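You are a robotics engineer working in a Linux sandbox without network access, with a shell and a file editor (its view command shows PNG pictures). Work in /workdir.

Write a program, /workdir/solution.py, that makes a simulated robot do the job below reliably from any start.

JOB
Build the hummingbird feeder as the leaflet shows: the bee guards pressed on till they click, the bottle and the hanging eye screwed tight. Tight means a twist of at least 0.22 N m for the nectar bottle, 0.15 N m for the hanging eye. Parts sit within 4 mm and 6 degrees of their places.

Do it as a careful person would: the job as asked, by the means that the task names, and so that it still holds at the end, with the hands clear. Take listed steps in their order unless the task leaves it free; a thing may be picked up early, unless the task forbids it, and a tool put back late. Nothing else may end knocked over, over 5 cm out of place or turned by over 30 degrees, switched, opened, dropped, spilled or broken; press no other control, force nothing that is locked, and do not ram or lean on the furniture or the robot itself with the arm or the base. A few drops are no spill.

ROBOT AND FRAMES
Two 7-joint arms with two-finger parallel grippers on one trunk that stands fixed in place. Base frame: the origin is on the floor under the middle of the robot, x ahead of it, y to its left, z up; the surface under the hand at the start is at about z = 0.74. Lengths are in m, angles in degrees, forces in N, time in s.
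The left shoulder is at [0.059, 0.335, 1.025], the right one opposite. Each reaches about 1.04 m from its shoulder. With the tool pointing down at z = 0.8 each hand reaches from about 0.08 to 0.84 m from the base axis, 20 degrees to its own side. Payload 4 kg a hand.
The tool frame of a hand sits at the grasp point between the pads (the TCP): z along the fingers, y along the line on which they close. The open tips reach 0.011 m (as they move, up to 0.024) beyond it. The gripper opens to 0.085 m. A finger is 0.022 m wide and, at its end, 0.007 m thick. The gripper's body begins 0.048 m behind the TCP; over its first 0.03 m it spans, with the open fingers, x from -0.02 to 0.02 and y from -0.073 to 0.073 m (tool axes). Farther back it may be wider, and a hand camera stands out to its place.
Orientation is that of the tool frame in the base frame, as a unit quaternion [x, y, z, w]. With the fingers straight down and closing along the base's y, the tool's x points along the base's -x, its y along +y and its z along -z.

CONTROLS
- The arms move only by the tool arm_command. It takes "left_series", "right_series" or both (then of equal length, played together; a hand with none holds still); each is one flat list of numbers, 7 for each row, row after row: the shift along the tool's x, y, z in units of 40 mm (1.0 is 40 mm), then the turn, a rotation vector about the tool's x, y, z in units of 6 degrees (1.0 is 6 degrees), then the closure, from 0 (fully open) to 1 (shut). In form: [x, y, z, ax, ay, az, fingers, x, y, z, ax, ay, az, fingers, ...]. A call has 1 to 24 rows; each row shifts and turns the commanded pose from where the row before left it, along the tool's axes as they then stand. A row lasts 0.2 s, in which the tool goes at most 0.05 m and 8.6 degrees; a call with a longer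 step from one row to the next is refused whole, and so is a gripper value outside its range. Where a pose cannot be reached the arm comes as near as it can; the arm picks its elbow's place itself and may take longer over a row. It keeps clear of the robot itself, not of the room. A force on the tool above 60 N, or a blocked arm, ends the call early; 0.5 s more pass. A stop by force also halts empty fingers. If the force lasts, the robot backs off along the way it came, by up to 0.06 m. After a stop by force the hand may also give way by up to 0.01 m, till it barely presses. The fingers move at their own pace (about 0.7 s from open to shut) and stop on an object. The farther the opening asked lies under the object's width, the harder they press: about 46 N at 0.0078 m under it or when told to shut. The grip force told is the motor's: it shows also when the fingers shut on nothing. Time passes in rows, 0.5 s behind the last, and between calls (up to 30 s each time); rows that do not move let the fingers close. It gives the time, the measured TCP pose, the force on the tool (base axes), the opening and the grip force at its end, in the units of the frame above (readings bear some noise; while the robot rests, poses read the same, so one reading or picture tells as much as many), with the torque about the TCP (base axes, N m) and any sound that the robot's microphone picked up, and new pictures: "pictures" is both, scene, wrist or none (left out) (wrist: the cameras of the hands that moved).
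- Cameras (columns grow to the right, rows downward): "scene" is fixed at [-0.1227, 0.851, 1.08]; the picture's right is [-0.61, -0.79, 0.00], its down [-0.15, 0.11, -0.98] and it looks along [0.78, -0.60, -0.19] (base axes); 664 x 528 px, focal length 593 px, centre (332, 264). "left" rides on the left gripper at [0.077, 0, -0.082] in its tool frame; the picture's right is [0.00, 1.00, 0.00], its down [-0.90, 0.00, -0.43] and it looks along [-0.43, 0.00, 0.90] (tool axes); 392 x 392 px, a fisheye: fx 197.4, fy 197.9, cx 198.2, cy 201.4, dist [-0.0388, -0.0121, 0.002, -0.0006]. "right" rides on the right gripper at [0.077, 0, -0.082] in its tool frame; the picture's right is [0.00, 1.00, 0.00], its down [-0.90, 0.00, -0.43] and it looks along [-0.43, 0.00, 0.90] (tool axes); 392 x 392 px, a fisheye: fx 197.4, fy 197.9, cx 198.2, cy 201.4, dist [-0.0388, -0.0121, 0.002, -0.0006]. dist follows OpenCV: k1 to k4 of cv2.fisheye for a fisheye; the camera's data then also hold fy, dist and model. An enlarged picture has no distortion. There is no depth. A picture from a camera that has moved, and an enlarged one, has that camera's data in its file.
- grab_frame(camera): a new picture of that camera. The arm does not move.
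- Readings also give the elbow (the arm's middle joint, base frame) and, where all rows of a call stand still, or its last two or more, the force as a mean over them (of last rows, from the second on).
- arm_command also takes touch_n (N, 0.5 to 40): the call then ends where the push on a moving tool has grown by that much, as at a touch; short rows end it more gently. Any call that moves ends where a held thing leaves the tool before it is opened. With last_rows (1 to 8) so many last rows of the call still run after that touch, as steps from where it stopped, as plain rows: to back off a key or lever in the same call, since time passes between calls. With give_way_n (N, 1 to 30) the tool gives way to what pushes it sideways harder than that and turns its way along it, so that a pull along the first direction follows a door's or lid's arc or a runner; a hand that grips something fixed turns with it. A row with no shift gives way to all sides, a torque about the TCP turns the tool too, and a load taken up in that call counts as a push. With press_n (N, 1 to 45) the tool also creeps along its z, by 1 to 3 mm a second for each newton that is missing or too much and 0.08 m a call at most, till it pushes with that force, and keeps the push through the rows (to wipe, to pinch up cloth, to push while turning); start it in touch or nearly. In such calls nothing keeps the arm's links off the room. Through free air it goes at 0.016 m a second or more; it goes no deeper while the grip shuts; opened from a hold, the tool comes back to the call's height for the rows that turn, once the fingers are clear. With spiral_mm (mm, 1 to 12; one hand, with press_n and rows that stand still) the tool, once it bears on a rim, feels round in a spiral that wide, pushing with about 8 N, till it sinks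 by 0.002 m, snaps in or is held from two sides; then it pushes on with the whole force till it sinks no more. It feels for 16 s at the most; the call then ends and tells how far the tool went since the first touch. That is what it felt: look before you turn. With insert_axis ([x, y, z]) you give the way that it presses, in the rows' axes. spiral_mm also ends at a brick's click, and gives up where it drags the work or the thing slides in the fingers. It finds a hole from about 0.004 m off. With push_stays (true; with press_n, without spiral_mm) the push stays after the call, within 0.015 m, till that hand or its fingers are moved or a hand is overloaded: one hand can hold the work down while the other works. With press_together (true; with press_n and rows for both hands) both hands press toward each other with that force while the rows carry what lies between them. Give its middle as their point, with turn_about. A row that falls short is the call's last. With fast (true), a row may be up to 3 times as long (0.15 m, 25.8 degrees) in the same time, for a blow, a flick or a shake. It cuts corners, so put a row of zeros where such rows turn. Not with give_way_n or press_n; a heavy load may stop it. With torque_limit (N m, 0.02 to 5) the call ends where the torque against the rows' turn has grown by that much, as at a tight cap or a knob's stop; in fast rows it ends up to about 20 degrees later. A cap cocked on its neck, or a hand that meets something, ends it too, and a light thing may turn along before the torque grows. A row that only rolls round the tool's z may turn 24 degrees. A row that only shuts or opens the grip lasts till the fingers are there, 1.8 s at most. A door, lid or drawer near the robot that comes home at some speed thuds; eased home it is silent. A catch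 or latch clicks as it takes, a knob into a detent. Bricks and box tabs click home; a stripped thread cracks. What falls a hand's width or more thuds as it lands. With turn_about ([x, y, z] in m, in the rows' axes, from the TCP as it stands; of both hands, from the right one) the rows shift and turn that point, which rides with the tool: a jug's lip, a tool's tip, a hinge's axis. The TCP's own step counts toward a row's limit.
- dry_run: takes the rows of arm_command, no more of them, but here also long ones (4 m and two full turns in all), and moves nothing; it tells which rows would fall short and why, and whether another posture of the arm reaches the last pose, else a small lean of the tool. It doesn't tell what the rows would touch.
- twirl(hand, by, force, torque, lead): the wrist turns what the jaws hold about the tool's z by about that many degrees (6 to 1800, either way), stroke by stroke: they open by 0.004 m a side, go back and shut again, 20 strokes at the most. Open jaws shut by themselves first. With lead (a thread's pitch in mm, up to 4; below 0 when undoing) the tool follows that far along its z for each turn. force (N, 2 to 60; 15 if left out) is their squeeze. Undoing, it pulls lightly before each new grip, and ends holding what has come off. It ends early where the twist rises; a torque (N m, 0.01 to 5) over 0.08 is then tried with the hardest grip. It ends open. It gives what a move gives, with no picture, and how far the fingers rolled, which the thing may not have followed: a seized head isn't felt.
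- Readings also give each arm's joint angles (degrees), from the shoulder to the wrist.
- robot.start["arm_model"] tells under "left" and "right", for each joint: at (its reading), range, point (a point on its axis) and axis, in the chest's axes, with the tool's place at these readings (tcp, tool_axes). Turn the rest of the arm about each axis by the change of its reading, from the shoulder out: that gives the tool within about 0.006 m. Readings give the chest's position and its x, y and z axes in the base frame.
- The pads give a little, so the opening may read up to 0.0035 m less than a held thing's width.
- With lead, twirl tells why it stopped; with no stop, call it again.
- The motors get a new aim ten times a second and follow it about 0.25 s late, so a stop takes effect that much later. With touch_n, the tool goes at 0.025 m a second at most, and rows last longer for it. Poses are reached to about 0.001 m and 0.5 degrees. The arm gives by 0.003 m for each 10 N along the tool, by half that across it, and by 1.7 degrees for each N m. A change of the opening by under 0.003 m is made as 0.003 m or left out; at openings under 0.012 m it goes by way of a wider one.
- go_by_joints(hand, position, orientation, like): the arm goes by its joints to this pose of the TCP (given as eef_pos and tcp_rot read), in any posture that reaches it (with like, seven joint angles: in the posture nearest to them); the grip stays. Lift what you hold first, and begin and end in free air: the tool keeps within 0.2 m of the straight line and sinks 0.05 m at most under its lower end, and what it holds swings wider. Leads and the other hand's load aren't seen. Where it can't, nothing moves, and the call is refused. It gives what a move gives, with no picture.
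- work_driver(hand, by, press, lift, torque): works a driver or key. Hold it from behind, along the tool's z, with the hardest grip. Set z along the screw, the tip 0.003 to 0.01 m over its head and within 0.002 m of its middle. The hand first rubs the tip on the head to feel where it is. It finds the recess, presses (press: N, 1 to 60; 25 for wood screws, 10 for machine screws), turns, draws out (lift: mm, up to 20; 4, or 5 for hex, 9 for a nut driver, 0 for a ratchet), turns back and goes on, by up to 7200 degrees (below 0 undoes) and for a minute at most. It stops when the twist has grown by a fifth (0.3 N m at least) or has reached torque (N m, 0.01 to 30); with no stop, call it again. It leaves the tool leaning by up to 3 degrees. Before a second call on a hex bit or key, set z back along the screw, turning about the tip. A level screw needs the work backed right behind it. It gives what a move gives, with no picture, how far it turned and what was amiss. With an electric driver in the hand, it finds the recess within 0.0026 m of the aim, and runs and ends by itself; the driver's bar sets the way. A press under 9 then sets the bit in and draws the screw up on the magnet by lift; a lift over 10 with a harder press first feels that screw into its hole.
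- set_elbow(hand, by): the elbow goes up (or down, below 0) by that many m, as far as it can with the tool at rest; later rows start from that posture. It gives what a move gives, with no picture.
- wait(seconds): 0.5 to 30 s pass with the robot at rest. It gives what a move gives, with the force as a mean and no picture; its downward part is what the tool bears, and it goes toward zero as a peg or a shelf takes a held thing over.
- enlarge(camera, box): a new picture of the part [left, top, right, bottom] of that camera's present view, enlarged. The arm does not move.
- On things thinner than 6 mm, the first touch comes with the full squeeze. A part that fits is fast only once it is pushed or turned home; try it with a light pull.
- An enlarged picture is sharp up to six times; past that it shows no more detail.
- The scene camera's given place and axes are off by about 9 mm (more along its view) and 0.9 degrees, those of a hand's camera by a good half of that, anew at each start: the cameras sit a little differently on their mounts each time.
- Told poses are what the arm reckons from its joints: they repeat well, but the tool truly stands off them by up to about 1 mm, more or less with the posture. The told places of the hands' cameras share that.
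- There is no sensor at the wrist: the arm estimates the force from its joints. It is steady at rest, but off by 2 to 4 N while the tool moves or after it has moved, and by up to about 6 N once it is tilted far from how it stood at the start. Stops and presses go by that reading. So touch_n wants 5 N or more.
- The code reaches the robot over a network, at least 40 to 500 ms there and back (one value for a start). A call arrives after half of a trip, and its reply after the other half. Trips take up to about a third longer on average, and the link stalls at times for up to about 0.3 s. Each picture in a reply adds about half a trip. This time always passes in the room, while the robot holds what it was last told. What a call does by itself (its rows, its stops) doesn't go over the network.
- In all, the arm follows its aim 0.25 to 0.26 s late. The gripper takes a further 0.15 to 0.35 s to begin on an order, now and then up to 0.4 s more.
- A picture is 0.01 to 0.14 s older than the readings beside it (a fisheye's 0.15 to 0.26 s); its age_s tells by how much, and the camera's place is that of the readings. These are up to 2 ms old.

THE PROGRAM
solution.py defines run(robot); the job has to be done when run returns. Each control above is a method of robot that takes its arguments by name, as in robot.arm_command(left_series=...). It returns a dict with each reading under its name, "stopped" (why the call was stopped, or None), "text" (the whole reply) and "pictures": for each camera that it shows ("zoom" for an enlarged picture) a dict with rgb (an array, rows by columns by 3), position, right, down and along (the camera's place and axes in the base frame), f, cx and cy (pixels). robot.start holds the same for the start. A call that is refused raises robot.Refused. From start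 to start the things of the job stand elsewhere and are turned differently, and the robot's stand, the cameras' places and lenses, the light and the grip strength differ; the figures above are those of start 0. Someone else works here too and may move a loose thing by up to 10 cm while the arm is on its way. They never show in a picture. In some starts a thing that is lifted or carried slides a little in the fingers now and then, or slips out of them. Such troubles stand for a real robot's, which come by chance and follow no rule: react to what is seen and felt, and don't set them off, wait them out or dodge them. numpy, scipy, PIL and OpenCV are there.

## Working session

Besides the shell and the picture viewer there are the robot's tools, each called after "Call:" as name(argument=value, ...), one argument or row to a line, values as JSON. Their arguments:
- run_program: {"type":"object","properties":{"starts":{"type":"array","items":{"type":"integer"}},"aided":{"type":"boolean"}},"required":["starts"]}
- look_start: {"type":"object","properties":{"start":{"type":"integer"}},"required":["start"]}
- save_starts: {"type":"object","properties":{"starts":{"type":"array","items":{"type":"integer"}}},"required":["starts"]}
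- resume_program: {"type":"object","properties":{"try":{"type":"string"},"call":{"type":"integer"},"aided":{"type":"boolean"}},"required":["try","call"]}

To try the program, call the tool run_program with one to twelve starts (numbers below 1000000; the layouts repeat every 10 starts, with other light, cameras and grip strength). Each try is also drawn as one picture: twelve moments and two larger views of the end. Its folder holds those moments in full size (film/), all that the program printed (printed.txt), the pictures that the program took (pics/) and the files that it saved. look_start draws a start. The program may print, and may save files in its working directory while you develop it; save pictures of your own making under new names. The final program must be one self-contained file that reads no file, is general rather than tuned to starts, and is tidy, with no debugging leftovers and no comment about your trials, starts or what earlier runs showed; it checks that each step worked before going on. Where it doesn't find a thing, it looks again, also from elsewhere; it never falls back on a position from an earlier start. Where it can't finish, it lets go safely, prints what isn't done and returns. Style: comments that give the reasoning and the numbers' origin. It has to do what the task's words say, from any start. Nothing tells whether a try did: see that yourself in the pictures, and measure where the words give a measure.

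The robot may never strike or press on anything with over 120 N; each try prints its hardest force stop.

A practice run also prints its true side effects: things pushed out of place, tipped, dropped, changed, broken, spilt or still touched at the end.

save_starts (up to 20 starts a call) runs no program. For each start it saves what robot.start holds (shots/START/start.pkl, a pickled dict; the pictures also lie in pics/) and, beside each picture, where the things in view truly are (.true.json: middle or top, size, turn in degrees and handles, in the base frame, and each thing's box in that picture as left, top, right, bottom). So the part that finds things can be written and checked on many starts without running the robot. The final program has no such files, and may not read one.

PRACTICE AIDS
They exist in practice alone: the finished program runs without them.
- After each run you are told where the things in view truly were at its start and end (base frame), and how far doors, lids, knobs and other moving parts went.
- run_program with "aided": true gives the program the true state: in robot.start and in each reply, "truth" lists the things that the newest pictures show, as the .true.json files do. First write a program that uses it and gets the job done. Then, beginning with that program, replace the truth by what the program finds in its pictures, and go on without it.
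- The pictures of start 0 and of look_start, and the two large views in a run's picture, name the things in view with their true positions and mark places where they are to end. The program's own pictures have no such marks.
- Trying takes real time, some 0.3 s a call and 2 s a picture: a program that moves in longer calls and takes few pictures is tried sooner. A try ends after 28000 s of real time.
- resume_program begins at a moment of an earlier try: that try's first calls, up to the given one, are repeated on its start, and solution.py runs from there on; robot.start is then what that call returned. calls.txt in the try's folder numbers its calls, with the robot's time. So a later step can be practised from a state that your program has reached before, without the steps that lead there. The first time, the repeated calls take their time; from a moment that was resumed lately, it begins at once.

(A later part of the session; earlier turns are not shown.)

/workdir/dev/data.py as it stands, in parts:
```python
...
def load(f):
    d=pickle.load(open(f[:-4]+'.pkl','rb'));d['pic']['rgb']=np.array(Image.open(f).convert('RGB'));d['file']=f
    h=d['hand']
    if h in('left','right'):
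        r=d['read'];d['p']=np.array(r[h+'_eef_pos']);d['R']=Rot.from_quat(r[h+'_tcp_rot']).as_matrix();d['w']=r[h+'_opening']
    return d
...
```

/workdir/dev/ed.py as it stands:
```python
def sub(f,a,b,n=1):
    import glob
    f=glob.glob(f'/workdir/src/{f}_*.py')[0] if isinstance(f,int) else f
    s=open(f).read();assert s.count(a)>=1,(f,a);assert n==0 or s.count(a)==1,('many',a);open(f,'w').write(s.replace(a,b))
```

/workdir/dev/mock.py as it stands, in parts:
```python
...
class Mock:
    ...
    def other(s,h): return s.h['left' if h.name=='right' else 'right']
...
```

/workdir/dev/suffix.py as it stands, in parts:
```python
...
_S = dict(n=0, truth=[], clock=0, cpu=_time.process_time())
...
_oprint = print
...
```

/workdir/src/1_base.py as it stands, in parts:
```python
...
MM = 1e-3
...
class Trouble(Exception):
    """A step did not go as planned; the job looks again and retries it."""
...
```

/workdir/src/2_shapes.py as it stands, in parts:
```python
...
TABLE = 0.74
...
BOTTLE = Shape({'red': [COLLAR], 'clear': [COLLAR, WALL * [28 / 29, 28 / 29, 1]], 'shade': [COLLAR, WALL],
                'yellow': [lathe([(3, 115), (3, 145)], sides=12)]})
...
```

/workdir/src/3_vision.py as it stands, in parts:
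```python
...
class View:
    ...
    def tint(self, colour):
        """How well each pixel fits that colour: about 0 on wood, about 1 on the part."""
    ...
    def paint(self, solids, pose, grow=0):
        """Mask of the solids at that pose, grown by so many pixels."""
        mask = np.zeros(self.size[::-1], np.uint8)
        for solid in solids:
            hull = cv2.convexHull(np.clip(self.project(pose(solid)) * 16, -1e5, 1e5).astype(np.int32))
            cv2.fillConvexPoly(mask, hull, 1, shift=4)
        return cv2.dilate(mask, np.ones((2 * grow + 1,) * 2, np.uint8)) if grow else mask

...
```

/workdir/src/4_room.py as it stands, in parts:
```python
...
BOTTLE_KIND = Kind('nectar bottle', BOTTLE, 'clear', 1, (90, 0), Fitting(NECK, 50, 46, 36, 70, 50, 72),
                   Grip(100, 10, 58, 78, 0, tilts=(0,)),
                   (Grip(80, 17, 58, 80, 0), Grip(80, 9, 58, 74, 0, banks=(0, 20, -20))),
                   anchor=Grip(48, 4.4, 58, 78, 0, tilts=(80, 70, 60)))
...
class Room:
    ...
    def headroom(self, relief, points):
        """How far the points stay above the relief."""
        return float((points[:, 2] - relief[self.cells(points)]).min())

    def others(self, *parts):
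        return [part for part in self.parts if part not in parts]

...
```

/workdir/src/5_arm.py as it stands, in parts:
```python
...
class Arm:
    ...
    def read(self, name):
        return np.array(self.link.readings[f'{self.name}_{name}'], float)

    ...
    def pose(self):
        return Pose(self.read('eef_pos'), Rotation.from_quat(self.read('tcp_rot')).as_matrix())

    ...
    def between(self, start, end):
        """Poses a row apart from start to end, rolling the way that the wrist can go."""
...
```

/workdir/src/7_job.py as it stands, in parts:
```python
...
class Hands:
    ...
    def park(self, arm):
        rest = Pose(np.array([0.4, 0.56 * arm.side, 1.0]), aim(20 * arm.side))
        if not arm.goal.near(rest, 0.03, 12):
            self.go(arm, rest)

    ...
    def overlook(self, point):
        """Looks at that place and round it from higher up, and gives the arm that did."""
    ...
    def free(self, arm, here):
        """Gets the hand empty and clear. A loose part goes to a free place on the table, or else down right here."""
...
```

```bash
cd /workdir; cat src/5_arm.py; cat dev/build.sh; cat dev/mk.sh
```

```text
# -------------------------------------------------------------------- arms

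class Link:
    """Passes calls to the robot and keeps its latest readings and the sounds heard."""

    def __init__(self, robot):
        self.robot, self.readings, self.sounds = robot, robot.start, ''

    def call(self, control, **arguments):
        try:
            reply = getattr(self.robot, control)(**arguments)
        except self.robot.Refused as refusal:
            raise Trouble(f'{control} was refused: {refusal}') from None
        if 'clock' in reply:
            self.readings = reply
        self.sounds += ''.join(line for line in reply['text'].splitlines() if line.startswith('heard'))
        return reply


class Arm:
    """One arm with its hand and camera."""
    UPPER_ARM, FOREARM, HAND = 0.4208, 0.3144, 0.3095   # between the joints of robot.start['arm_model']
    FULL_OPENING = 0.0855

    def __init__(self, link, name):
        self.link, self.name = link, name
        self.side = 1 if name == 'left' else -1
        self.shoulder = np.array([0.059, 0.335 * self.side, 1.025])
        self.goal = self.pose        # rows are steps from the commanded pose, so it is reckoned along
        self.asked = self.FULL_OPENING
        self.load = self.hold = None   # the part in the fingers, and its pose in the tool's frame
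        self.grasp = None              # how the fingers are set round a part, until they are clear of it again
        self.mount, self.gains = np.zeros(6), np.ones(3)   # corrections of the camera's place and colours
        self.fisheye = View(link.readings['pictures'][name], self.pose, self.opening, self.mount)

    def read(self, name):
        return np.array(self.link.readings[f'{self.name}_{name}'], float)

    @property
    def pose(self):
        return Pose(self.read('eef_pos'), Rotation.from_quat(self.read('tcp_rot')).as_matrix())

    @property
    def opening(self):
        return float(self.read('opening'))

    @property
    def wrist(self):
        """The angle of the last joint."""
        return self.read('joint angles')[6]

    @property
    def roll_over(self):
        """The forearm's roll. Past a quarter turn, the last joint is far from where posture() expects it."""
        return self.read('joint angles')[4]

    def holds(self, grip):
        """Whether the fingers press on something as wide as that grip."""
        return self.read('finger_force') > 4 and -grip.give < self.opening / MM - grip.width < 3

    def cloud(self):
        """Points on the hand and on its load, in the tool's frame."""
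        points = hand_points(round(max(self.opening, self.asked) / MM))
        return np.vstack([points, self.hold(self.load.kind.shape.corners)]) if self.load else points

    def heading(self, point):
        return azimuth(point - self.shoulder)

    def posture(self, pose):
        """With the elbow up: the wrist's place and its three joint angles, counted as on the left arm."""
        wrist = pose.p - self.HAND * pose.axis
        span = np.linalg.norm(wrist - self.shoulder)
        bend = np.arccos(min(1, max(-1, (self.FOREARM ** 2 + span ** 2 - self.UPPER_ARM ** 2)
                                    / (2 * self.FOREARM * span))))
        pitch = np.degrees(np.arccos((wrist[2] - self.shoulder[2]) / span) + bend)
        M = spin((0, -pitch, 0)) @ spin(-UP * self.heading(wrist)) @ pose.R * [-1, -1, 1]
        j6 = np.copysign(np.degrees(np.arccos(min(1, max(-1, M[2, 2])))), M[0, 2])
        # In a straight wrist only the sum of joints 5 and 7 counts.
        j5 = np.degrees(np.arctan(M[1, 2] / (M[0, 2] or 1e-9))) * min(1, abs(j6) / 20)
        twist = np.degrees(np.arctan2(M[1, 0] - M[0, 1], M[0, 0] + M[1, 1]))
        return wrist, j5, j6, nearest(twist - j5, 0)

    def strain(self, *poses):
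        """0 if all poses are easy, 1 at the edge of what the arm can do, infinite beyond it."""
        ease = 1
        for pose in poses:
            wrist, j5, j6, j7 = self.posture(pose)
            span = np.linalg.norm(wrist - self.shoulder)
            # The arm is straight at 0.735 m, joints 6 and 7 end at 117 and 175, and the trunk has to be cleared.
            ease = min(ease, (0.722 - span) / 0.08, (span - 0.3) / 0.06, (110 - abs(j6)) / 25,
                       (160 - max(abs(j7), abs(j5 + j7))) / 70,
                       (np.hypot(*wrist[:2]) - 0.29) / 0.06, (self.side * wrist[1] + 0.25) / 0.1)
            if ease < 0:
                return np.inf
        return 1 - ease

    def between(self, start, end):
        """Poses a row apart from start to end, rolling the way that the wrist can go."""
        ends = []
        for pose in (start, end):
            wrist, j5, _, j7 = self.posture(pose)
            lean = swing(-UP, pose.axis)
            roll = nearest(azimuth((spin(-lean) @ pose.R)[:, 0]), self.heading(wrist) - j5 - j7)
            ends.append(np.array([*pose.p, *lean[:2], roll]))
        change = ends[1] - ends[0]
        count = int(max(np.linalg.norm(change[:3]) / 0.042, np.linalg.norm(change[3:]) / 7.5)) + 1
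        return [Pose(x[:3], spin((x[3], x[4], 0)) @ aim(x[5])) for x in np.linspace(*ends, count + 1)]

    def rows(self, poses, step=0.048, turn=8.4):
        """The rows, each a shift and a turn, that lead from the commanded pose through these."""
        rows = []
        for start, end in zip([self.goal, *poses], poses):
            move = start.inverse() @ end
            vector = turn_of(move.R)
            count = int(max(np.linalg.norm(move.p) / step, np.linalg.norm(vector) / turn)) + 1
            rows += [np.append(spin(-vector * k / count) @ move.p, vector) / count for k in range(count)]
        return rows

    def series(self, rows):
        closure = 1 - self.asked / self.FULL_OPENING
        units = [0.04] * 3 + [6] * 3
        return {f'{self.name}_series': [round(float(x), 6) for row in rows for x in (*(row / units), closure)]}

    def reaches(self, poses):
        """Whether the arm, from its present posture, can follow these poses."""
        every = len(poses) // 22 + 1
        rows = self.rows(poses[::-every][::-1], 4, 360)
        return 'fall short' not in self.link.call('dry_run', **self.series(rows))['text']

    def play(self, rows, **options):
        """Plays the rows, and tells whether the touch asked for ended them."""
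        for first in range(0, len(rows), 24):
            start, some = self.goal, rows[first:first + 24]
            reply = self.link.call('arm_command', **self.series(some), **options)
            for row in some:
                self.goal = self.goal @ Pose(row[:3], spin(row[3:]))
            if reply['stopped'] and "on the row's line" in reply['stopped']:
                line = self.goal.p - start.p
                self.goal = Pose(start.p + line * (line @ (self.pose.p - start.p)) / (line @ line), self.goal.R)
                return True
            if reply['stopped'] or 'out of reach' in reply['text']:
                self.goal = self.pose
                raise Trouble(reply['stopped'] or f'the {self.name} hand fell short')
        return False

    def glide(self, *poses, step=0.048):
        """Moves through free air. The next move makes up for the error that friction leaves in this one."""
        self.play(self.rows(poses, step) + [np.zeros(6)])
        arrived = self.goal.near(self.pose, 0.008, 4)
        if not arrived:
            self.relax()
        self.goal = self.pose
        if not arrived:
            raise Trouble(f'the {self.name} hand was held up')

    def feel(self, end, slack, step=0.0049):
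        """Goes to the pose until it touches something, and tells whether it came within the slack of it.

        The force estimate is off by up to 4 N on the move, so a touch that comes too early is tried twice.
        """
        line = end.p - self.goal.p
        for _ in range(2):
            self.play(self.rows([end], step), touch_n=6)
            if (end.p - self.pose.p) @ line < slack * np.linalg.norm(line):
                return True
        return False

    def push(self, shift):
        """Shifts the commanded pose; against something firm the arm gives, by about 1 mm for 1.4 N."""
        self.play(self.rows([self.goal + shift]))

    def relax(self):
        """Takes all force off the tool, so that it does not jump when the fingers open."""
        self.play(self.rows([self.pose]))

    def roll(self, by, advance, rate=23):
        """Turns about the tool's z, by so much a row at the most, and advances along it meanwhile."""
        count = int(abs(by) / rate) + 1
        self.play([np.array([0, 0, advance, 0, 0, by]) / count] * count)

    def grip(self, opening):
        self.asked = opening
        self.play([np.zeros(6)])

    def pinch(self):
        """Shuts the fingers step by step until they press on something. Under 12 mm they make no small steps."""
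        while self.asked > 0 and self.read('finger_force') < 15:
            self.grip(self.asked - 0.004 if self.asked > 0.016 else 0)

    def jump(self, pose):
        """Goes to the pose by the joints, into the posture with the elbow up.

        A forearm that has rolled over comes back in stages, as the hand swings out by 0.27 m on the way.
        """
        wrist, j5, j6, j7 = self.posture(pose)
        final = [-self.side * self.heading(wrist), 15, 0, 95, self.side * j5, j6, self.side * j7]
        stages = np.linspace(self.read('joint angles'), final, 5)[1:-1] if abs(self.roll_over) > 60 else []
        for stop, angles in [(self.tool_at(angles), angles) for angles in stages] + [(pose, final)]:
            stop += UP * max(0, pose.p[2] - stop.p[2])
            reply = self.link.call('go_by_joints', hand=self.name, like=[float(x) for x in angles],
                                   position=stop.p.tolist(), orientation=Rotation.from_matrix(stop.R).as_quat().tolist())
            self.goal = self.pose if reply['stopped'] else stop
            if reply['stopped']:
                raise Trouble(reply['stopped'])

    def tool_at(self, angles):
        """The tool's pose at these joint angles."""
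        model = {name: np.array(value) for name, value in self.link.robot.start['arm_model'][self.name].items()}
        pose = Pose(model['tcp'], model['tool_axes'].T)
        for k in reversed(range(7)):
            pose = pose.turned(model['axis'][k] * (angles[k] - model['at'][k]), model['point'][k])
        return pose + self.shoulder * UP   # the chest stands upright, level with the shoulders

    def viewpoint(self, point, side, tilt, distance):
        """The tool's pose from which the camera looks straight at the point."""
        R = aim(side, tilt)
        return Pose(point - R @ (np.array([0.077, 0, -0.082]) + distance * np.array([-0.43, 0, 0.9])), R)

    def picture(self, box=None):
        """A new view from this hand: the whole fisheye picture, or that box of it enlarged."""
        if box is None:
            picture = self.link.call('grab_frame', camera=self.name)['pictures'][self.name]
        else:
            picture = self.link.call('enlarge', camera=self.name, box=[int(x) for x in box])['pictures']['zoom']
        return View(picture, self.pose, self.opening, self.mount, self.gains)

    def look(self, point, radius):
        """A view of that ball, enlarged if it lies within 50 degrees of the lens's axis."""
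        self.fisheye.mount(self.mount)
        point = (self.fisheye.tool @ self.pose.inverse())(point)
        pixel, half = self.fisheye.project(point), max(radius * self.fisheye.scale(point), 28)
        if np.linalg.norm(pixel - self.fisheye.middle) + 1.2 * half > 170:
            return self.picture()
        return self.picture(np.rint([*(pixel - half), *(pixel + half)]))


#!/bin/bash
cd /workdir; cat src/[1-7]_*.py > solution.py; [ "$1" != final ] && cat dev/suffix.py $2 >> solution.py; python3 -m py_compile solution.py && wc -l solution.py
#!/bin/bash
# mk.sh trouble starts...
cd /workdir; export OMP_NUM_THREADS=1 OPENBLAS_NUM_THREADS=1; t=$1; shift
printf '%s\n' "$@" | xargs -P 2 -I{} sh -c "timeout 280 python3 dev/mock.py $t {} > /tmp/mock_{}.txt 2>&1"
for n in "$@"; do cat /tmp/mock_$n.txt | grep -v -E "mounted (flower|perch|gasket|ant)|engaged|left takes (flower|bee|gasket|perch|ant|feeder)|right takes bee guard.*0.792|hand in (gasket|feeder base)$|takes (nectar|hanging).*tilt 0 " | uniq | cut -c1-200; done
```

```bash
cd /workdir/dev; cat > /tmp/e1.py <<'EOF'
from ed import sub
sub(4, """coloured *= view.tint('yellow')[view.paint(BOTTLE.solids['yellow'], found.pose, 2) > 0].max() > 0.5""",
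"""stud = view.paint(BOTTLE.solids['yellow'], found.pose, 2) > 0
                    coloured *= (view.tint('yellow')[stud] > 0.5).any()""")
sub(1, '''class Trouble(Exception):
    """A step did not go as planned; the job looks again and retries it."""
''', '''class Trouble(Exception):
    """A step did not go as planned; the job looks again and retries it."""


# A picture that makes no sense to the measuring code is a failed step like any other.
FAILURES = (Trouble, ValueError, ArithmeticError, LookupError, AttributeError, TypeError, cv2.error)
''')
sub(7, """                with suppress(Trouble):
                    self.free(arm, attempt > 2)""", """                with suppress(*FAILURES):
                    self.free(arm, attempt > 2)""")
sub(7, """            with suppress(Trouble):
                self.overlook(self.mishap)""", """            with suppress(*FAILURES):
                self.overlook(self.mishap)""")
sub(7, "            except Trouble as trouble:", "            except FAILURES as trouble:")
sub(7, """        with suppress(Trouble):
            job.park(arm)""", """        with suppress(*FAILURES):
            job.park(arm)""")
sub(6, '''        """Poses that lead straight up, in an arch over everything on the way, and straight down to the end."""
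        poses, cloud = arm.between(arm.goal, end), arm.cloud()
        # The margin exceeds half the step between the poses. The floor clears a lying bottle that was not seen.
        relief = np.maximum(self.room.relief(0.028, self.room.others(arm.load)), TABLE + 0.046)
        heights = np.array([pose.p[2] + max(0, 0.014 - self.room.headroom(relief, pose(cloud))) for pose in poses])
        for _ in range(len(poses) ** 2):
            heights[1:-1] = np.maximum(heights[1:-1], (heights[:-2] + heights[2:]) / 2)
''', '''        """Poses that lead straight up, in an arch over everything on the way, and straight down to the end."""
        poses, cloud = arm.between(arm.goal, end), arm.cloud()
        relief = self.room.relief(0.028, self.room.others(arm.load))   # over half the step between the poses
        if arm.carries(BOTTLE_KIND):
            # It is kept low over the bare table, where a fall would topple it, and high over things that it could catch.
            relief, smoothing = np.where(relief > TABLE + MM, relief + 0.016, TABLE + 0.012), 1
        else:
            # That floor clears a lying bottle that was not seen.
            relief, smoothing = np.maximum(relief, TABLE + 0.046), len(poses) ** 2
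        heights = np.array([pose.p[2] + max(0, 0.014 - self.room.headroom(relief, pose(cloud))) for pose in poses])
        for _ in range(smoothing):
            heights[1:-1] = np.maximum(heights[1:-1], (heights[:-2] + heights[2:]) / 2)
''')
sub(5, '''    def cloud(self):''', '''    def carries(self, kind):
        return self.load is not None and self.load.kind is kind

    def cloud(self):''')
sub(7, "step = 0.016 if arm.load and arm.load.kind is BOTTLE_KIND else 0.048", "step = 0.016 if arm.carries(BOTTLE_KIND) else 0.048")
EOF
PYTHONPATH=. python3 /tmp/e1.py; cat dev/suffix.py 2>/dev/null || cat suffix.py
```

```text
# ======================= development logging (not part of the final program)
import sys as _sys, pickle as _pickle, traceback as _tb, time as _time
_LOG = open('log.txt', 'w')
_REC = open('fits.pkl', 'wb')
_S = dict(n=0, truth=[], clock=0, cpu=_time.process_time())
def _say(*a): print(*a, file=_LOG, flush=True)
def _chain(skip=2):
    names = [f.name for f in _tb.extract_stack()[:-skip]]
    names = names[names.index('build') + 1:] if 'build' in names else names[-3:]
    return '>'.join(n for n in names if n not in ('play', 'call', '_call', '<listcomp>', '_fit', 'picture', '_wrapped'))
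def _f(x, k=1, d=1): return ','.join(f'{v * k:.{d}f}' for v in np.ravel(x))
_ocall = Link.call
def _call(self, control, **a):
    cpu = _time.process_time() - _S['cpu']
    try:
        r = _ocall(self, control, **a)
    except Trouble as e:
        _say('REFUSED', _chain(), e); raise
    _S['n'] += 1
    if r.get('truth'): _S['truth'] = r['truth']
    slow = f' cpu={cpu:.1f}' if cpu > 1 else ''
    if 'clock' in r:
        h = a.get('hand') or ('left' if 'left_series' in a else 'right'); o = 'left' if h == 'right' else 'right'
        _S['clock'] = r['clock']
        extra = [l[:110] for l in r['text'].split('\n') if not l.startswith(('clock', 'left_', 'right_', 'chest')) and 'joints allow' not in l and 'stops so far' not in l and 'as much as was asked' not in l]
        R = Rotation.from_quat(r[h + '_tcp_rot']).as_matrix()
        other = f" | oF={_f(r[o + '_wrist_force'])} oT={_f(r[o + '_torque'], 1, 2)} ow={r[o + '_opening'] * 1e3:.1f}" if r[o + '_finger_force'] > 4 else ''
        _say(f"#{_S['n']} [{r['clock']:.0f}] {_chain()} {h[0]} n={len(a.get(h + '_series', [])) // 7} p={_f(r[h + '_eef_pos'], 1e3)} yaw={azimuth(R[:, 0]):.0f} tilt={np.degrees(np.arctan2(R[2, 0], -R[2, 2])):.1f} F={_f(r[h + '_wrist_force'])} T={_f(r[h + '_torque'], 1, 2)} w={r[h + '_opening'] * 1e3:.1f} gf={r[h + '_finger_force']:.0f} q={_f(r[h + '_joint angles'], 1, 0)}{other}{slow}",
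             'TOUCH' if r['stopped'] and 'as much as' in r['stopped'] else '', extra or '')
    elif control == 'dry_run':
        if 'fall short' in r['text']: _say(f"#{_S['n']} {_chain()} DRY {r['text'][:260]!r}")
    elif slow: _say(f"#{_S['n']} {_chain()} {control}{slow}")
    for p in r.get('pictures', {}).values():
        p['n'] = _S['n']; p['truth'] = r.get('truth')
    _S['cpu'] = _time.process_time()
    return r
Link.call = _call
_NAMES = {id(v): k for k, v in list(globals().items()) if isinstance(v, Shape)}
_TRUE = {'BASE': 'feeder base', 'POSTS': 'feeder base', 'GUARDS': 'feeder base', 'NECK': 'feeder base', 'STUD': 'nectar bottle', 'RING': 'perch ring', 'GASKET': 'gasket', 'FLOWER': 'feeder flower', 'GUARD': 'bee guard', 'CAP': 'nectar bottle', 'BOTTLE': 'nectar bottle', 'MOAT': 'ant moat', 'EYE': 'hanging eye', 'CROWN': 'hanging eye'}
def _near(name, point, truth):
    T = [t for t in truth or [] if t['name'] == name]
    return min(T, key=lambda t: apart(t['centre'], point)) if T else None
_oview = View.__init__
def _vinit(self, picture, tool, opening, mount, gains=1):
    _oview(self, picture, tool, opening, mount, gains); self.gains_ = gains
View.__init__ = _vinit
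_ofit = fit
def _fit(view, shape, guess, reach, *a, **k):
    f = _ofit(view, shape, guess, reach, *a, **k)
    ch = _chain()
    name = _NAMES.get(id(shape), '?')
    _pickle.dump(dict(n=view.picture.get('n'), chain=ch, shape=name, guess=(guess.p, guess.R), pose=(f.pose.p, f.pose.R), reach=reach, args=a, kw=k, support=f.support, seen=f.seen,
                      tool=(view.tool.p, view.tool.R), opening=view.opening, eye=view.eye, axes=view.axes, gains=view.gains_, hidden=np.packbits(view.hidden > 0) if 'recognise' not in ch else None, truth=view.picture.get('truth') if 'recognise' not in ch else None), _REC)
    if 'recognise' not in ch:
        _REC.flush()
        c = f.pose(shape.middle); t = _near(_TRUE.get(name), c, view.picture.get('truth'))
        tr = f" TRUE d={_f(c - t['centre'], 1e3)} z={t['centre'][2]} tilt={t['tilt']} dyaw={nearest(f.pose.yaw - t['yaw'] + 18, 0, 72):.0f}" if t else ''
        _say(f"   fit@{view.picture.get('n')} {ch.split('>')[-1]} {name} s={f.support:.2f} n={f.seen} c={_f(c, 1e3)} lean={f.pose.lean:.0f} yaw={f.pose.yaw:.1f} moved={_f(f.pose.p - guess.p, 1e3)}{' fish' if view.lens is not None else ''}{tr}")
    return f
fit = _fit
def _wrap(cls, name, after):
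    old = getattr(cls, name)
    def _wrapped(self, *a, **k):
        r = old(self, *a, **k); after(self, r, *a); return r
    setattr(cls, name, _wrapped)
def _parts(room): return ' '.join(f"{p.kind.name.split()[-1][:3]}({_f(p.middle[:2], 1e3, 0)}{'' if p.pose.lean < 20 else '/%.0f' % p.pose.lean}{'' if p.floor < TABLE + 0.005 else '^'})" for p in room.loose())
_wrap(Hands, 'calibrate', lambda s, r, arm: _say('   MOUNT', arm.name, _f(arm.mount * [1e3, 1e3, 1e3, 1, 1, 1], 1, 2), 'gains', _f(arm.gains, 1, 2)))
_wrap(Hands, 'survey', lambda s, r: _say('   PARTS', len(s.room.parts), _parts(s.room)))
_wrap(Hands, 'recover', lambda s, r: _say('   PARTS', len(s.room.parts), _parts(s.room)))
_wrap(Planner, 'choose', lambda s, g, *a: g and _say(f"   plan {g.arm.name[0]} {g.part.kind.name} at {_f(g.part.middle, 1e3, 0)} style={g.style[:3]} side={g.tool.yaw:.0f} cost={g.cost:.2f} -> {'seat' if g.seat else 'table'} {_f(g.goal.p, 1e3, 0) if g.goal else ''}"))
_wrap(Hands, 'stray', lambda s, r, kind, place: _say('   STRAY', kind.name, None if r is None else _f(r, 1e3), 'TRUE', r is not None and (lambda t: t and (t['centre'], t['tilt']))(min([t for t in _S['truth'] if t['name'].endswith(kind.name)] or [None], key=lambda t: t and np.linalg.norm(t['centre'] - r)))))
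_wrap(Planner, 'pluck', lambda s, g, part: _say('   PLUCK', g and f'{g.arm.name} side={g.tool.yaw:.0f} tilt={g.tilt} z={g.tool.p[2]:.3f} cost={g.cost:.2f} -> {_f(g.goal.p, 1e3, 0)}'))
_oprint = print
def print(*a, **k):
    _oprint(*a, **k)
    if 'file' not in k: _oprint(f"!!! [{_S['clock']:.0f}]", *a, file=_LOG, flush=True)
def _state(job):
    P = lambda x: None if x is None else (x.p, x.R)
    return dict(doubt=job.plan.doubt, home=job.plan.home, parts=[(p.kind.name, P(p.pose), p.sharpness, P(p.seat), p.wound, p.done) for p in job.room.parts], wood=np.packbits(job.room.wood), paper=np.packbits(job.room.paper),
                arms={a.name: (a.mount, a.asked, P(a.goal), a.gains) for a in (job.left, job.right)})
def _step(name):
    old = getattr(Job, name)
    def step(self):
        _say(f"=== {name} after call {_S['n']} at {_S['clock']:.0f} s")
        _pickle.dump(_state(self), open(f"state_{_S['n']:04d}_{name}.pkl", 'wb'))
        return old(self)
    step.__name__ = name
    setattr(Job, name, step)
for _n in ('fit_ring', 'fit_gasket', 'fit_flower', 'fit_guard', 'fit_bottle', 'fit_moat', 'fit_eye'): _step(_n)
_orun = run
def run(robot):
    try:
        _orun(robot)
    except Exception:
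        _say(_tb.format_exc()); raise
    finally:
        _REC.flush()
```

```bash
cd /workdir; python3 - <<'EOF'
s = open('dev/suffix.py').read()
s = s.replace("""    if 'file' not in k: _oprint(f"!!! [{_S['clock']:.0f}]", *a, file=_LOG, flush=True)
""", """    if 'file' not in k: _oprint(f"!!! [{_S['clock']:.0f}]", *a, file=_LOG, flush=True)
    if 'file' not in k and _sys.exc_info()[0] not in (None, Trouble): _oprint('!!! BUG', _tb.format_exc(), file=_LOG, flush=True)
class suppress(suppress):
    def __exit__(self, kind, value, tb):
        if kind is not None: _oprint('!!! suppressed' if kind is Trouble else '!!! BUG ' + ''.join(_tb.format_exception(kind, value, tb)), value, file=_LOG, flush=True)
        return super().__exit__(kind, value, tb)
""")
open('dev/suffix.py', 'w').write(s)
EOF
dev/build.sh; dev/mk.sh 0 3 7; cat dev/tr.sh; cat dev/tight.py | head -40
```

```text
2397 solution.py
=== start 3
   [77] MOCK right takes gasket w=39.3 shift=0.1 [0.595 0.206 0.743] tilt 32 j7 -45
   [84] MOCK right puts gasket [ 0.595 -0.025  0.743] fall 0.0 lean 0
   [95] MOCK right takes nectar bottle w=57.9 shift=0.0 [0.769 0.032 0.769] tilt 45 j7 98
   [105] MOCK right puts nectar bottle [0.535 0.005 0.813] fall -0.0 lean 0
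   [174] MOCK right takes gasket w=39.3 shift=0.1 [ 0.595 -0.025  0.743] tilt 32 j7 127
   [185] MOCK right puts gasket [0.535 0.155 0.743] fall -0.0 lean 0
   [208] MOCK COLLISION left table 4.0 [0.535 0.169 0.76 ] ['fit_gasket', 'put_on', 'fetch', 'take', 'pick_up', 'close', 'gauge', 'push']
   [212] MOCK COLLISION left table 1.7 [0.535 0.169 0.763] ['fit_gasket', 'put_on', 'fetch', 'take', 'pick_up', 'close', 'gauge', 'glide']
   [214] MOCK COLLISION left table 2.0 [0.535 0.169 0.763] ['fit_gasket', 'put_on', 'fetch', 'take', 'pick_up', 'close', 'grip']
   [357] MOCK right takes flower w=31.2 shift=0.6 [ 0.795 -0.203  0.747] tilt 28 j7 64
   [365] MOCK right puts flower [ 0.594 -0.085  0.747] fall -0.0 lean 0
   [704] MOCK right takes hanging eye w=29.4 shift=0.0 [ 0.672 -0.126  0.747] tilt 45 j7 29
   [715] MOCK right puts hanging eye [ 0.595 -0.025  0.747] fall 0.0 lean 105
   [733] MOCK left takes hanging eye w=29.4 shift=0.0 [ 0.595 -0.025  0.747] tilt 57 j7 -9
   [744] MOCK left puts hanging eye [0.625 0.425 0.762] fall 0.0 lean 0
The feeder is built.
=== 3: clock 902 cpu 19 calls 627 pics 151 real 34; mounted 16 clicks 5 tight [np.float64(0.44), np.float64(0.55)]
=== start 7
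   [80] MOCK left puts bee guard [0.595 0.575 0.748] fall -0.0 lean 0
   [99] MOCK left puts gasket [0.565 0.305 0.743] fall -0.0 lean 0
   [118] MOCK left puts flower [0.595 0.665 0.747] fall -0.0 lean 0
   [173] MOCK COLLISION left table 4.0 [0.565 0.319 0.76 ] ['fit_gasket', 'put_on', 'fetch', 'take', 'pick_up', 'close', 'gauge', 'push']
   [177] MOCK COLLISION left table 1.7 [0.565 0.319 0.763] ['fit_gasket', 'put_on', 'fetch', 'take', 'pick_up', 'close', 'gauge', 'glide']
   [179] MOCK COLLISION left table 1.9 [0.565 0.319 0.763] ['fit_gasket', 'put_on', 'fetch', 'take', 'pick_up', 'close', 'grip']
   [320] MOCK right takes flower w=30.9 shift=0.4 [ 0.65  -0.276  0.747] tilt 28 j7 -48
   [327] MOCK right puts flower [ 0.565 -0.175  0.747] fall -0.0 lean 0
   [530] MOCK right puts nectar bottle [ 0.535 -0.025  0.813] fall -0.0 lean 0
   [685] MOCK left takes hanging eye w=29.1 shift=0.1 [ 0.718 -0.001  0.747] tilt 20 j7 53
   [698] MOCK left puts hanging eye [0.625 0.365 0.747] fall -0.0 lean 105
   [712] MOCK left takes hanging eye w=29.4 shift=0.0 [0.625 0.365 0.747] tilt 57 j7 -10
   [722] MOCK left puts hanging eye [0.625 0.365 0.761] fall -0.1 lean 0
The feeder is built.
=== 7: clock 871 cpu 20 calls 622 pics 154 real 35; mounted 16 clicks 5 tight [np.float64(0.48), np.float64(0.51)]
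#!/bin/bash
awk '/^#[0-9]+/{n=$1} /STRAY|PLUCK|!!!/{print n,$0}' /workdir/runs/$1_start$2/log.txt | cut -c1-${3:-150}
import re,sys,glob,numpy as np
for d in sorted(glob.glob(f'runs/{sys.argv[1]}_start*')):
    L=open(d+'/log.txt').read().split('\n');cur=None
    def g(l,k): return np.array([float(x) for x in re.search(r' '+k+r'=([-0-9.,]+)',l).group(1).split(',')])
    for l in L:
        if 'hold_feeder>close>grip' in l and ' r ' in l and 'oF=' in l:
            rp,rF,rT=g(l,'p')/1e3,g(l,'F'),g(l,'T');l0=(g(l,'oF'),g(l,'oT'));cur=[];kind='eye' if 'fit_eye' in l else 'bot'
        elif cur is not None and 'tighten' in l and '>roll' in l and 'regrip' not in l:
            p=g(l,'p')/1e3;dF=g(l,'oF')-rF;h=-(g(l,'oT')-rT)[2]-np.cross(rp-p,dF)[2]
            cur.append((g(l,'yaw')[0],g(l,'T')[2],h,np.hypot(*(g(l,'F')-l0[0])[:2]),g(l,'F')[2],p[2]*1e3))
        elif cur and 'let_go>grip' in l:
            a=np.array(cur);print(d[-2:],kind,'Tz0',l0[1][2],'after',g(l,'T')[2],'deg',round(((a[0,0]-a[-1,0])%360)),'dz %.1f'%(a[-1,5]-a[0,5]),'Fz %.0f'%a[-1,4])
            print('   T ',' '.join(f'{x*100:3.0f}' for x in a[:,1]));print('   H ',' '.join(f'{x*100:3.0f}' for x in a[:,2]))
            if kind=='bot':print('   F ',' '.join(f'{x:3.0f}' for x in a[:,3]))
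            cur=None
```

```bash
cd /workdir; cp -r src bak/src_025; df -h /workdir | tail -1
```

```text
/dev/vda        252G  2.6G   79G   4% /
```

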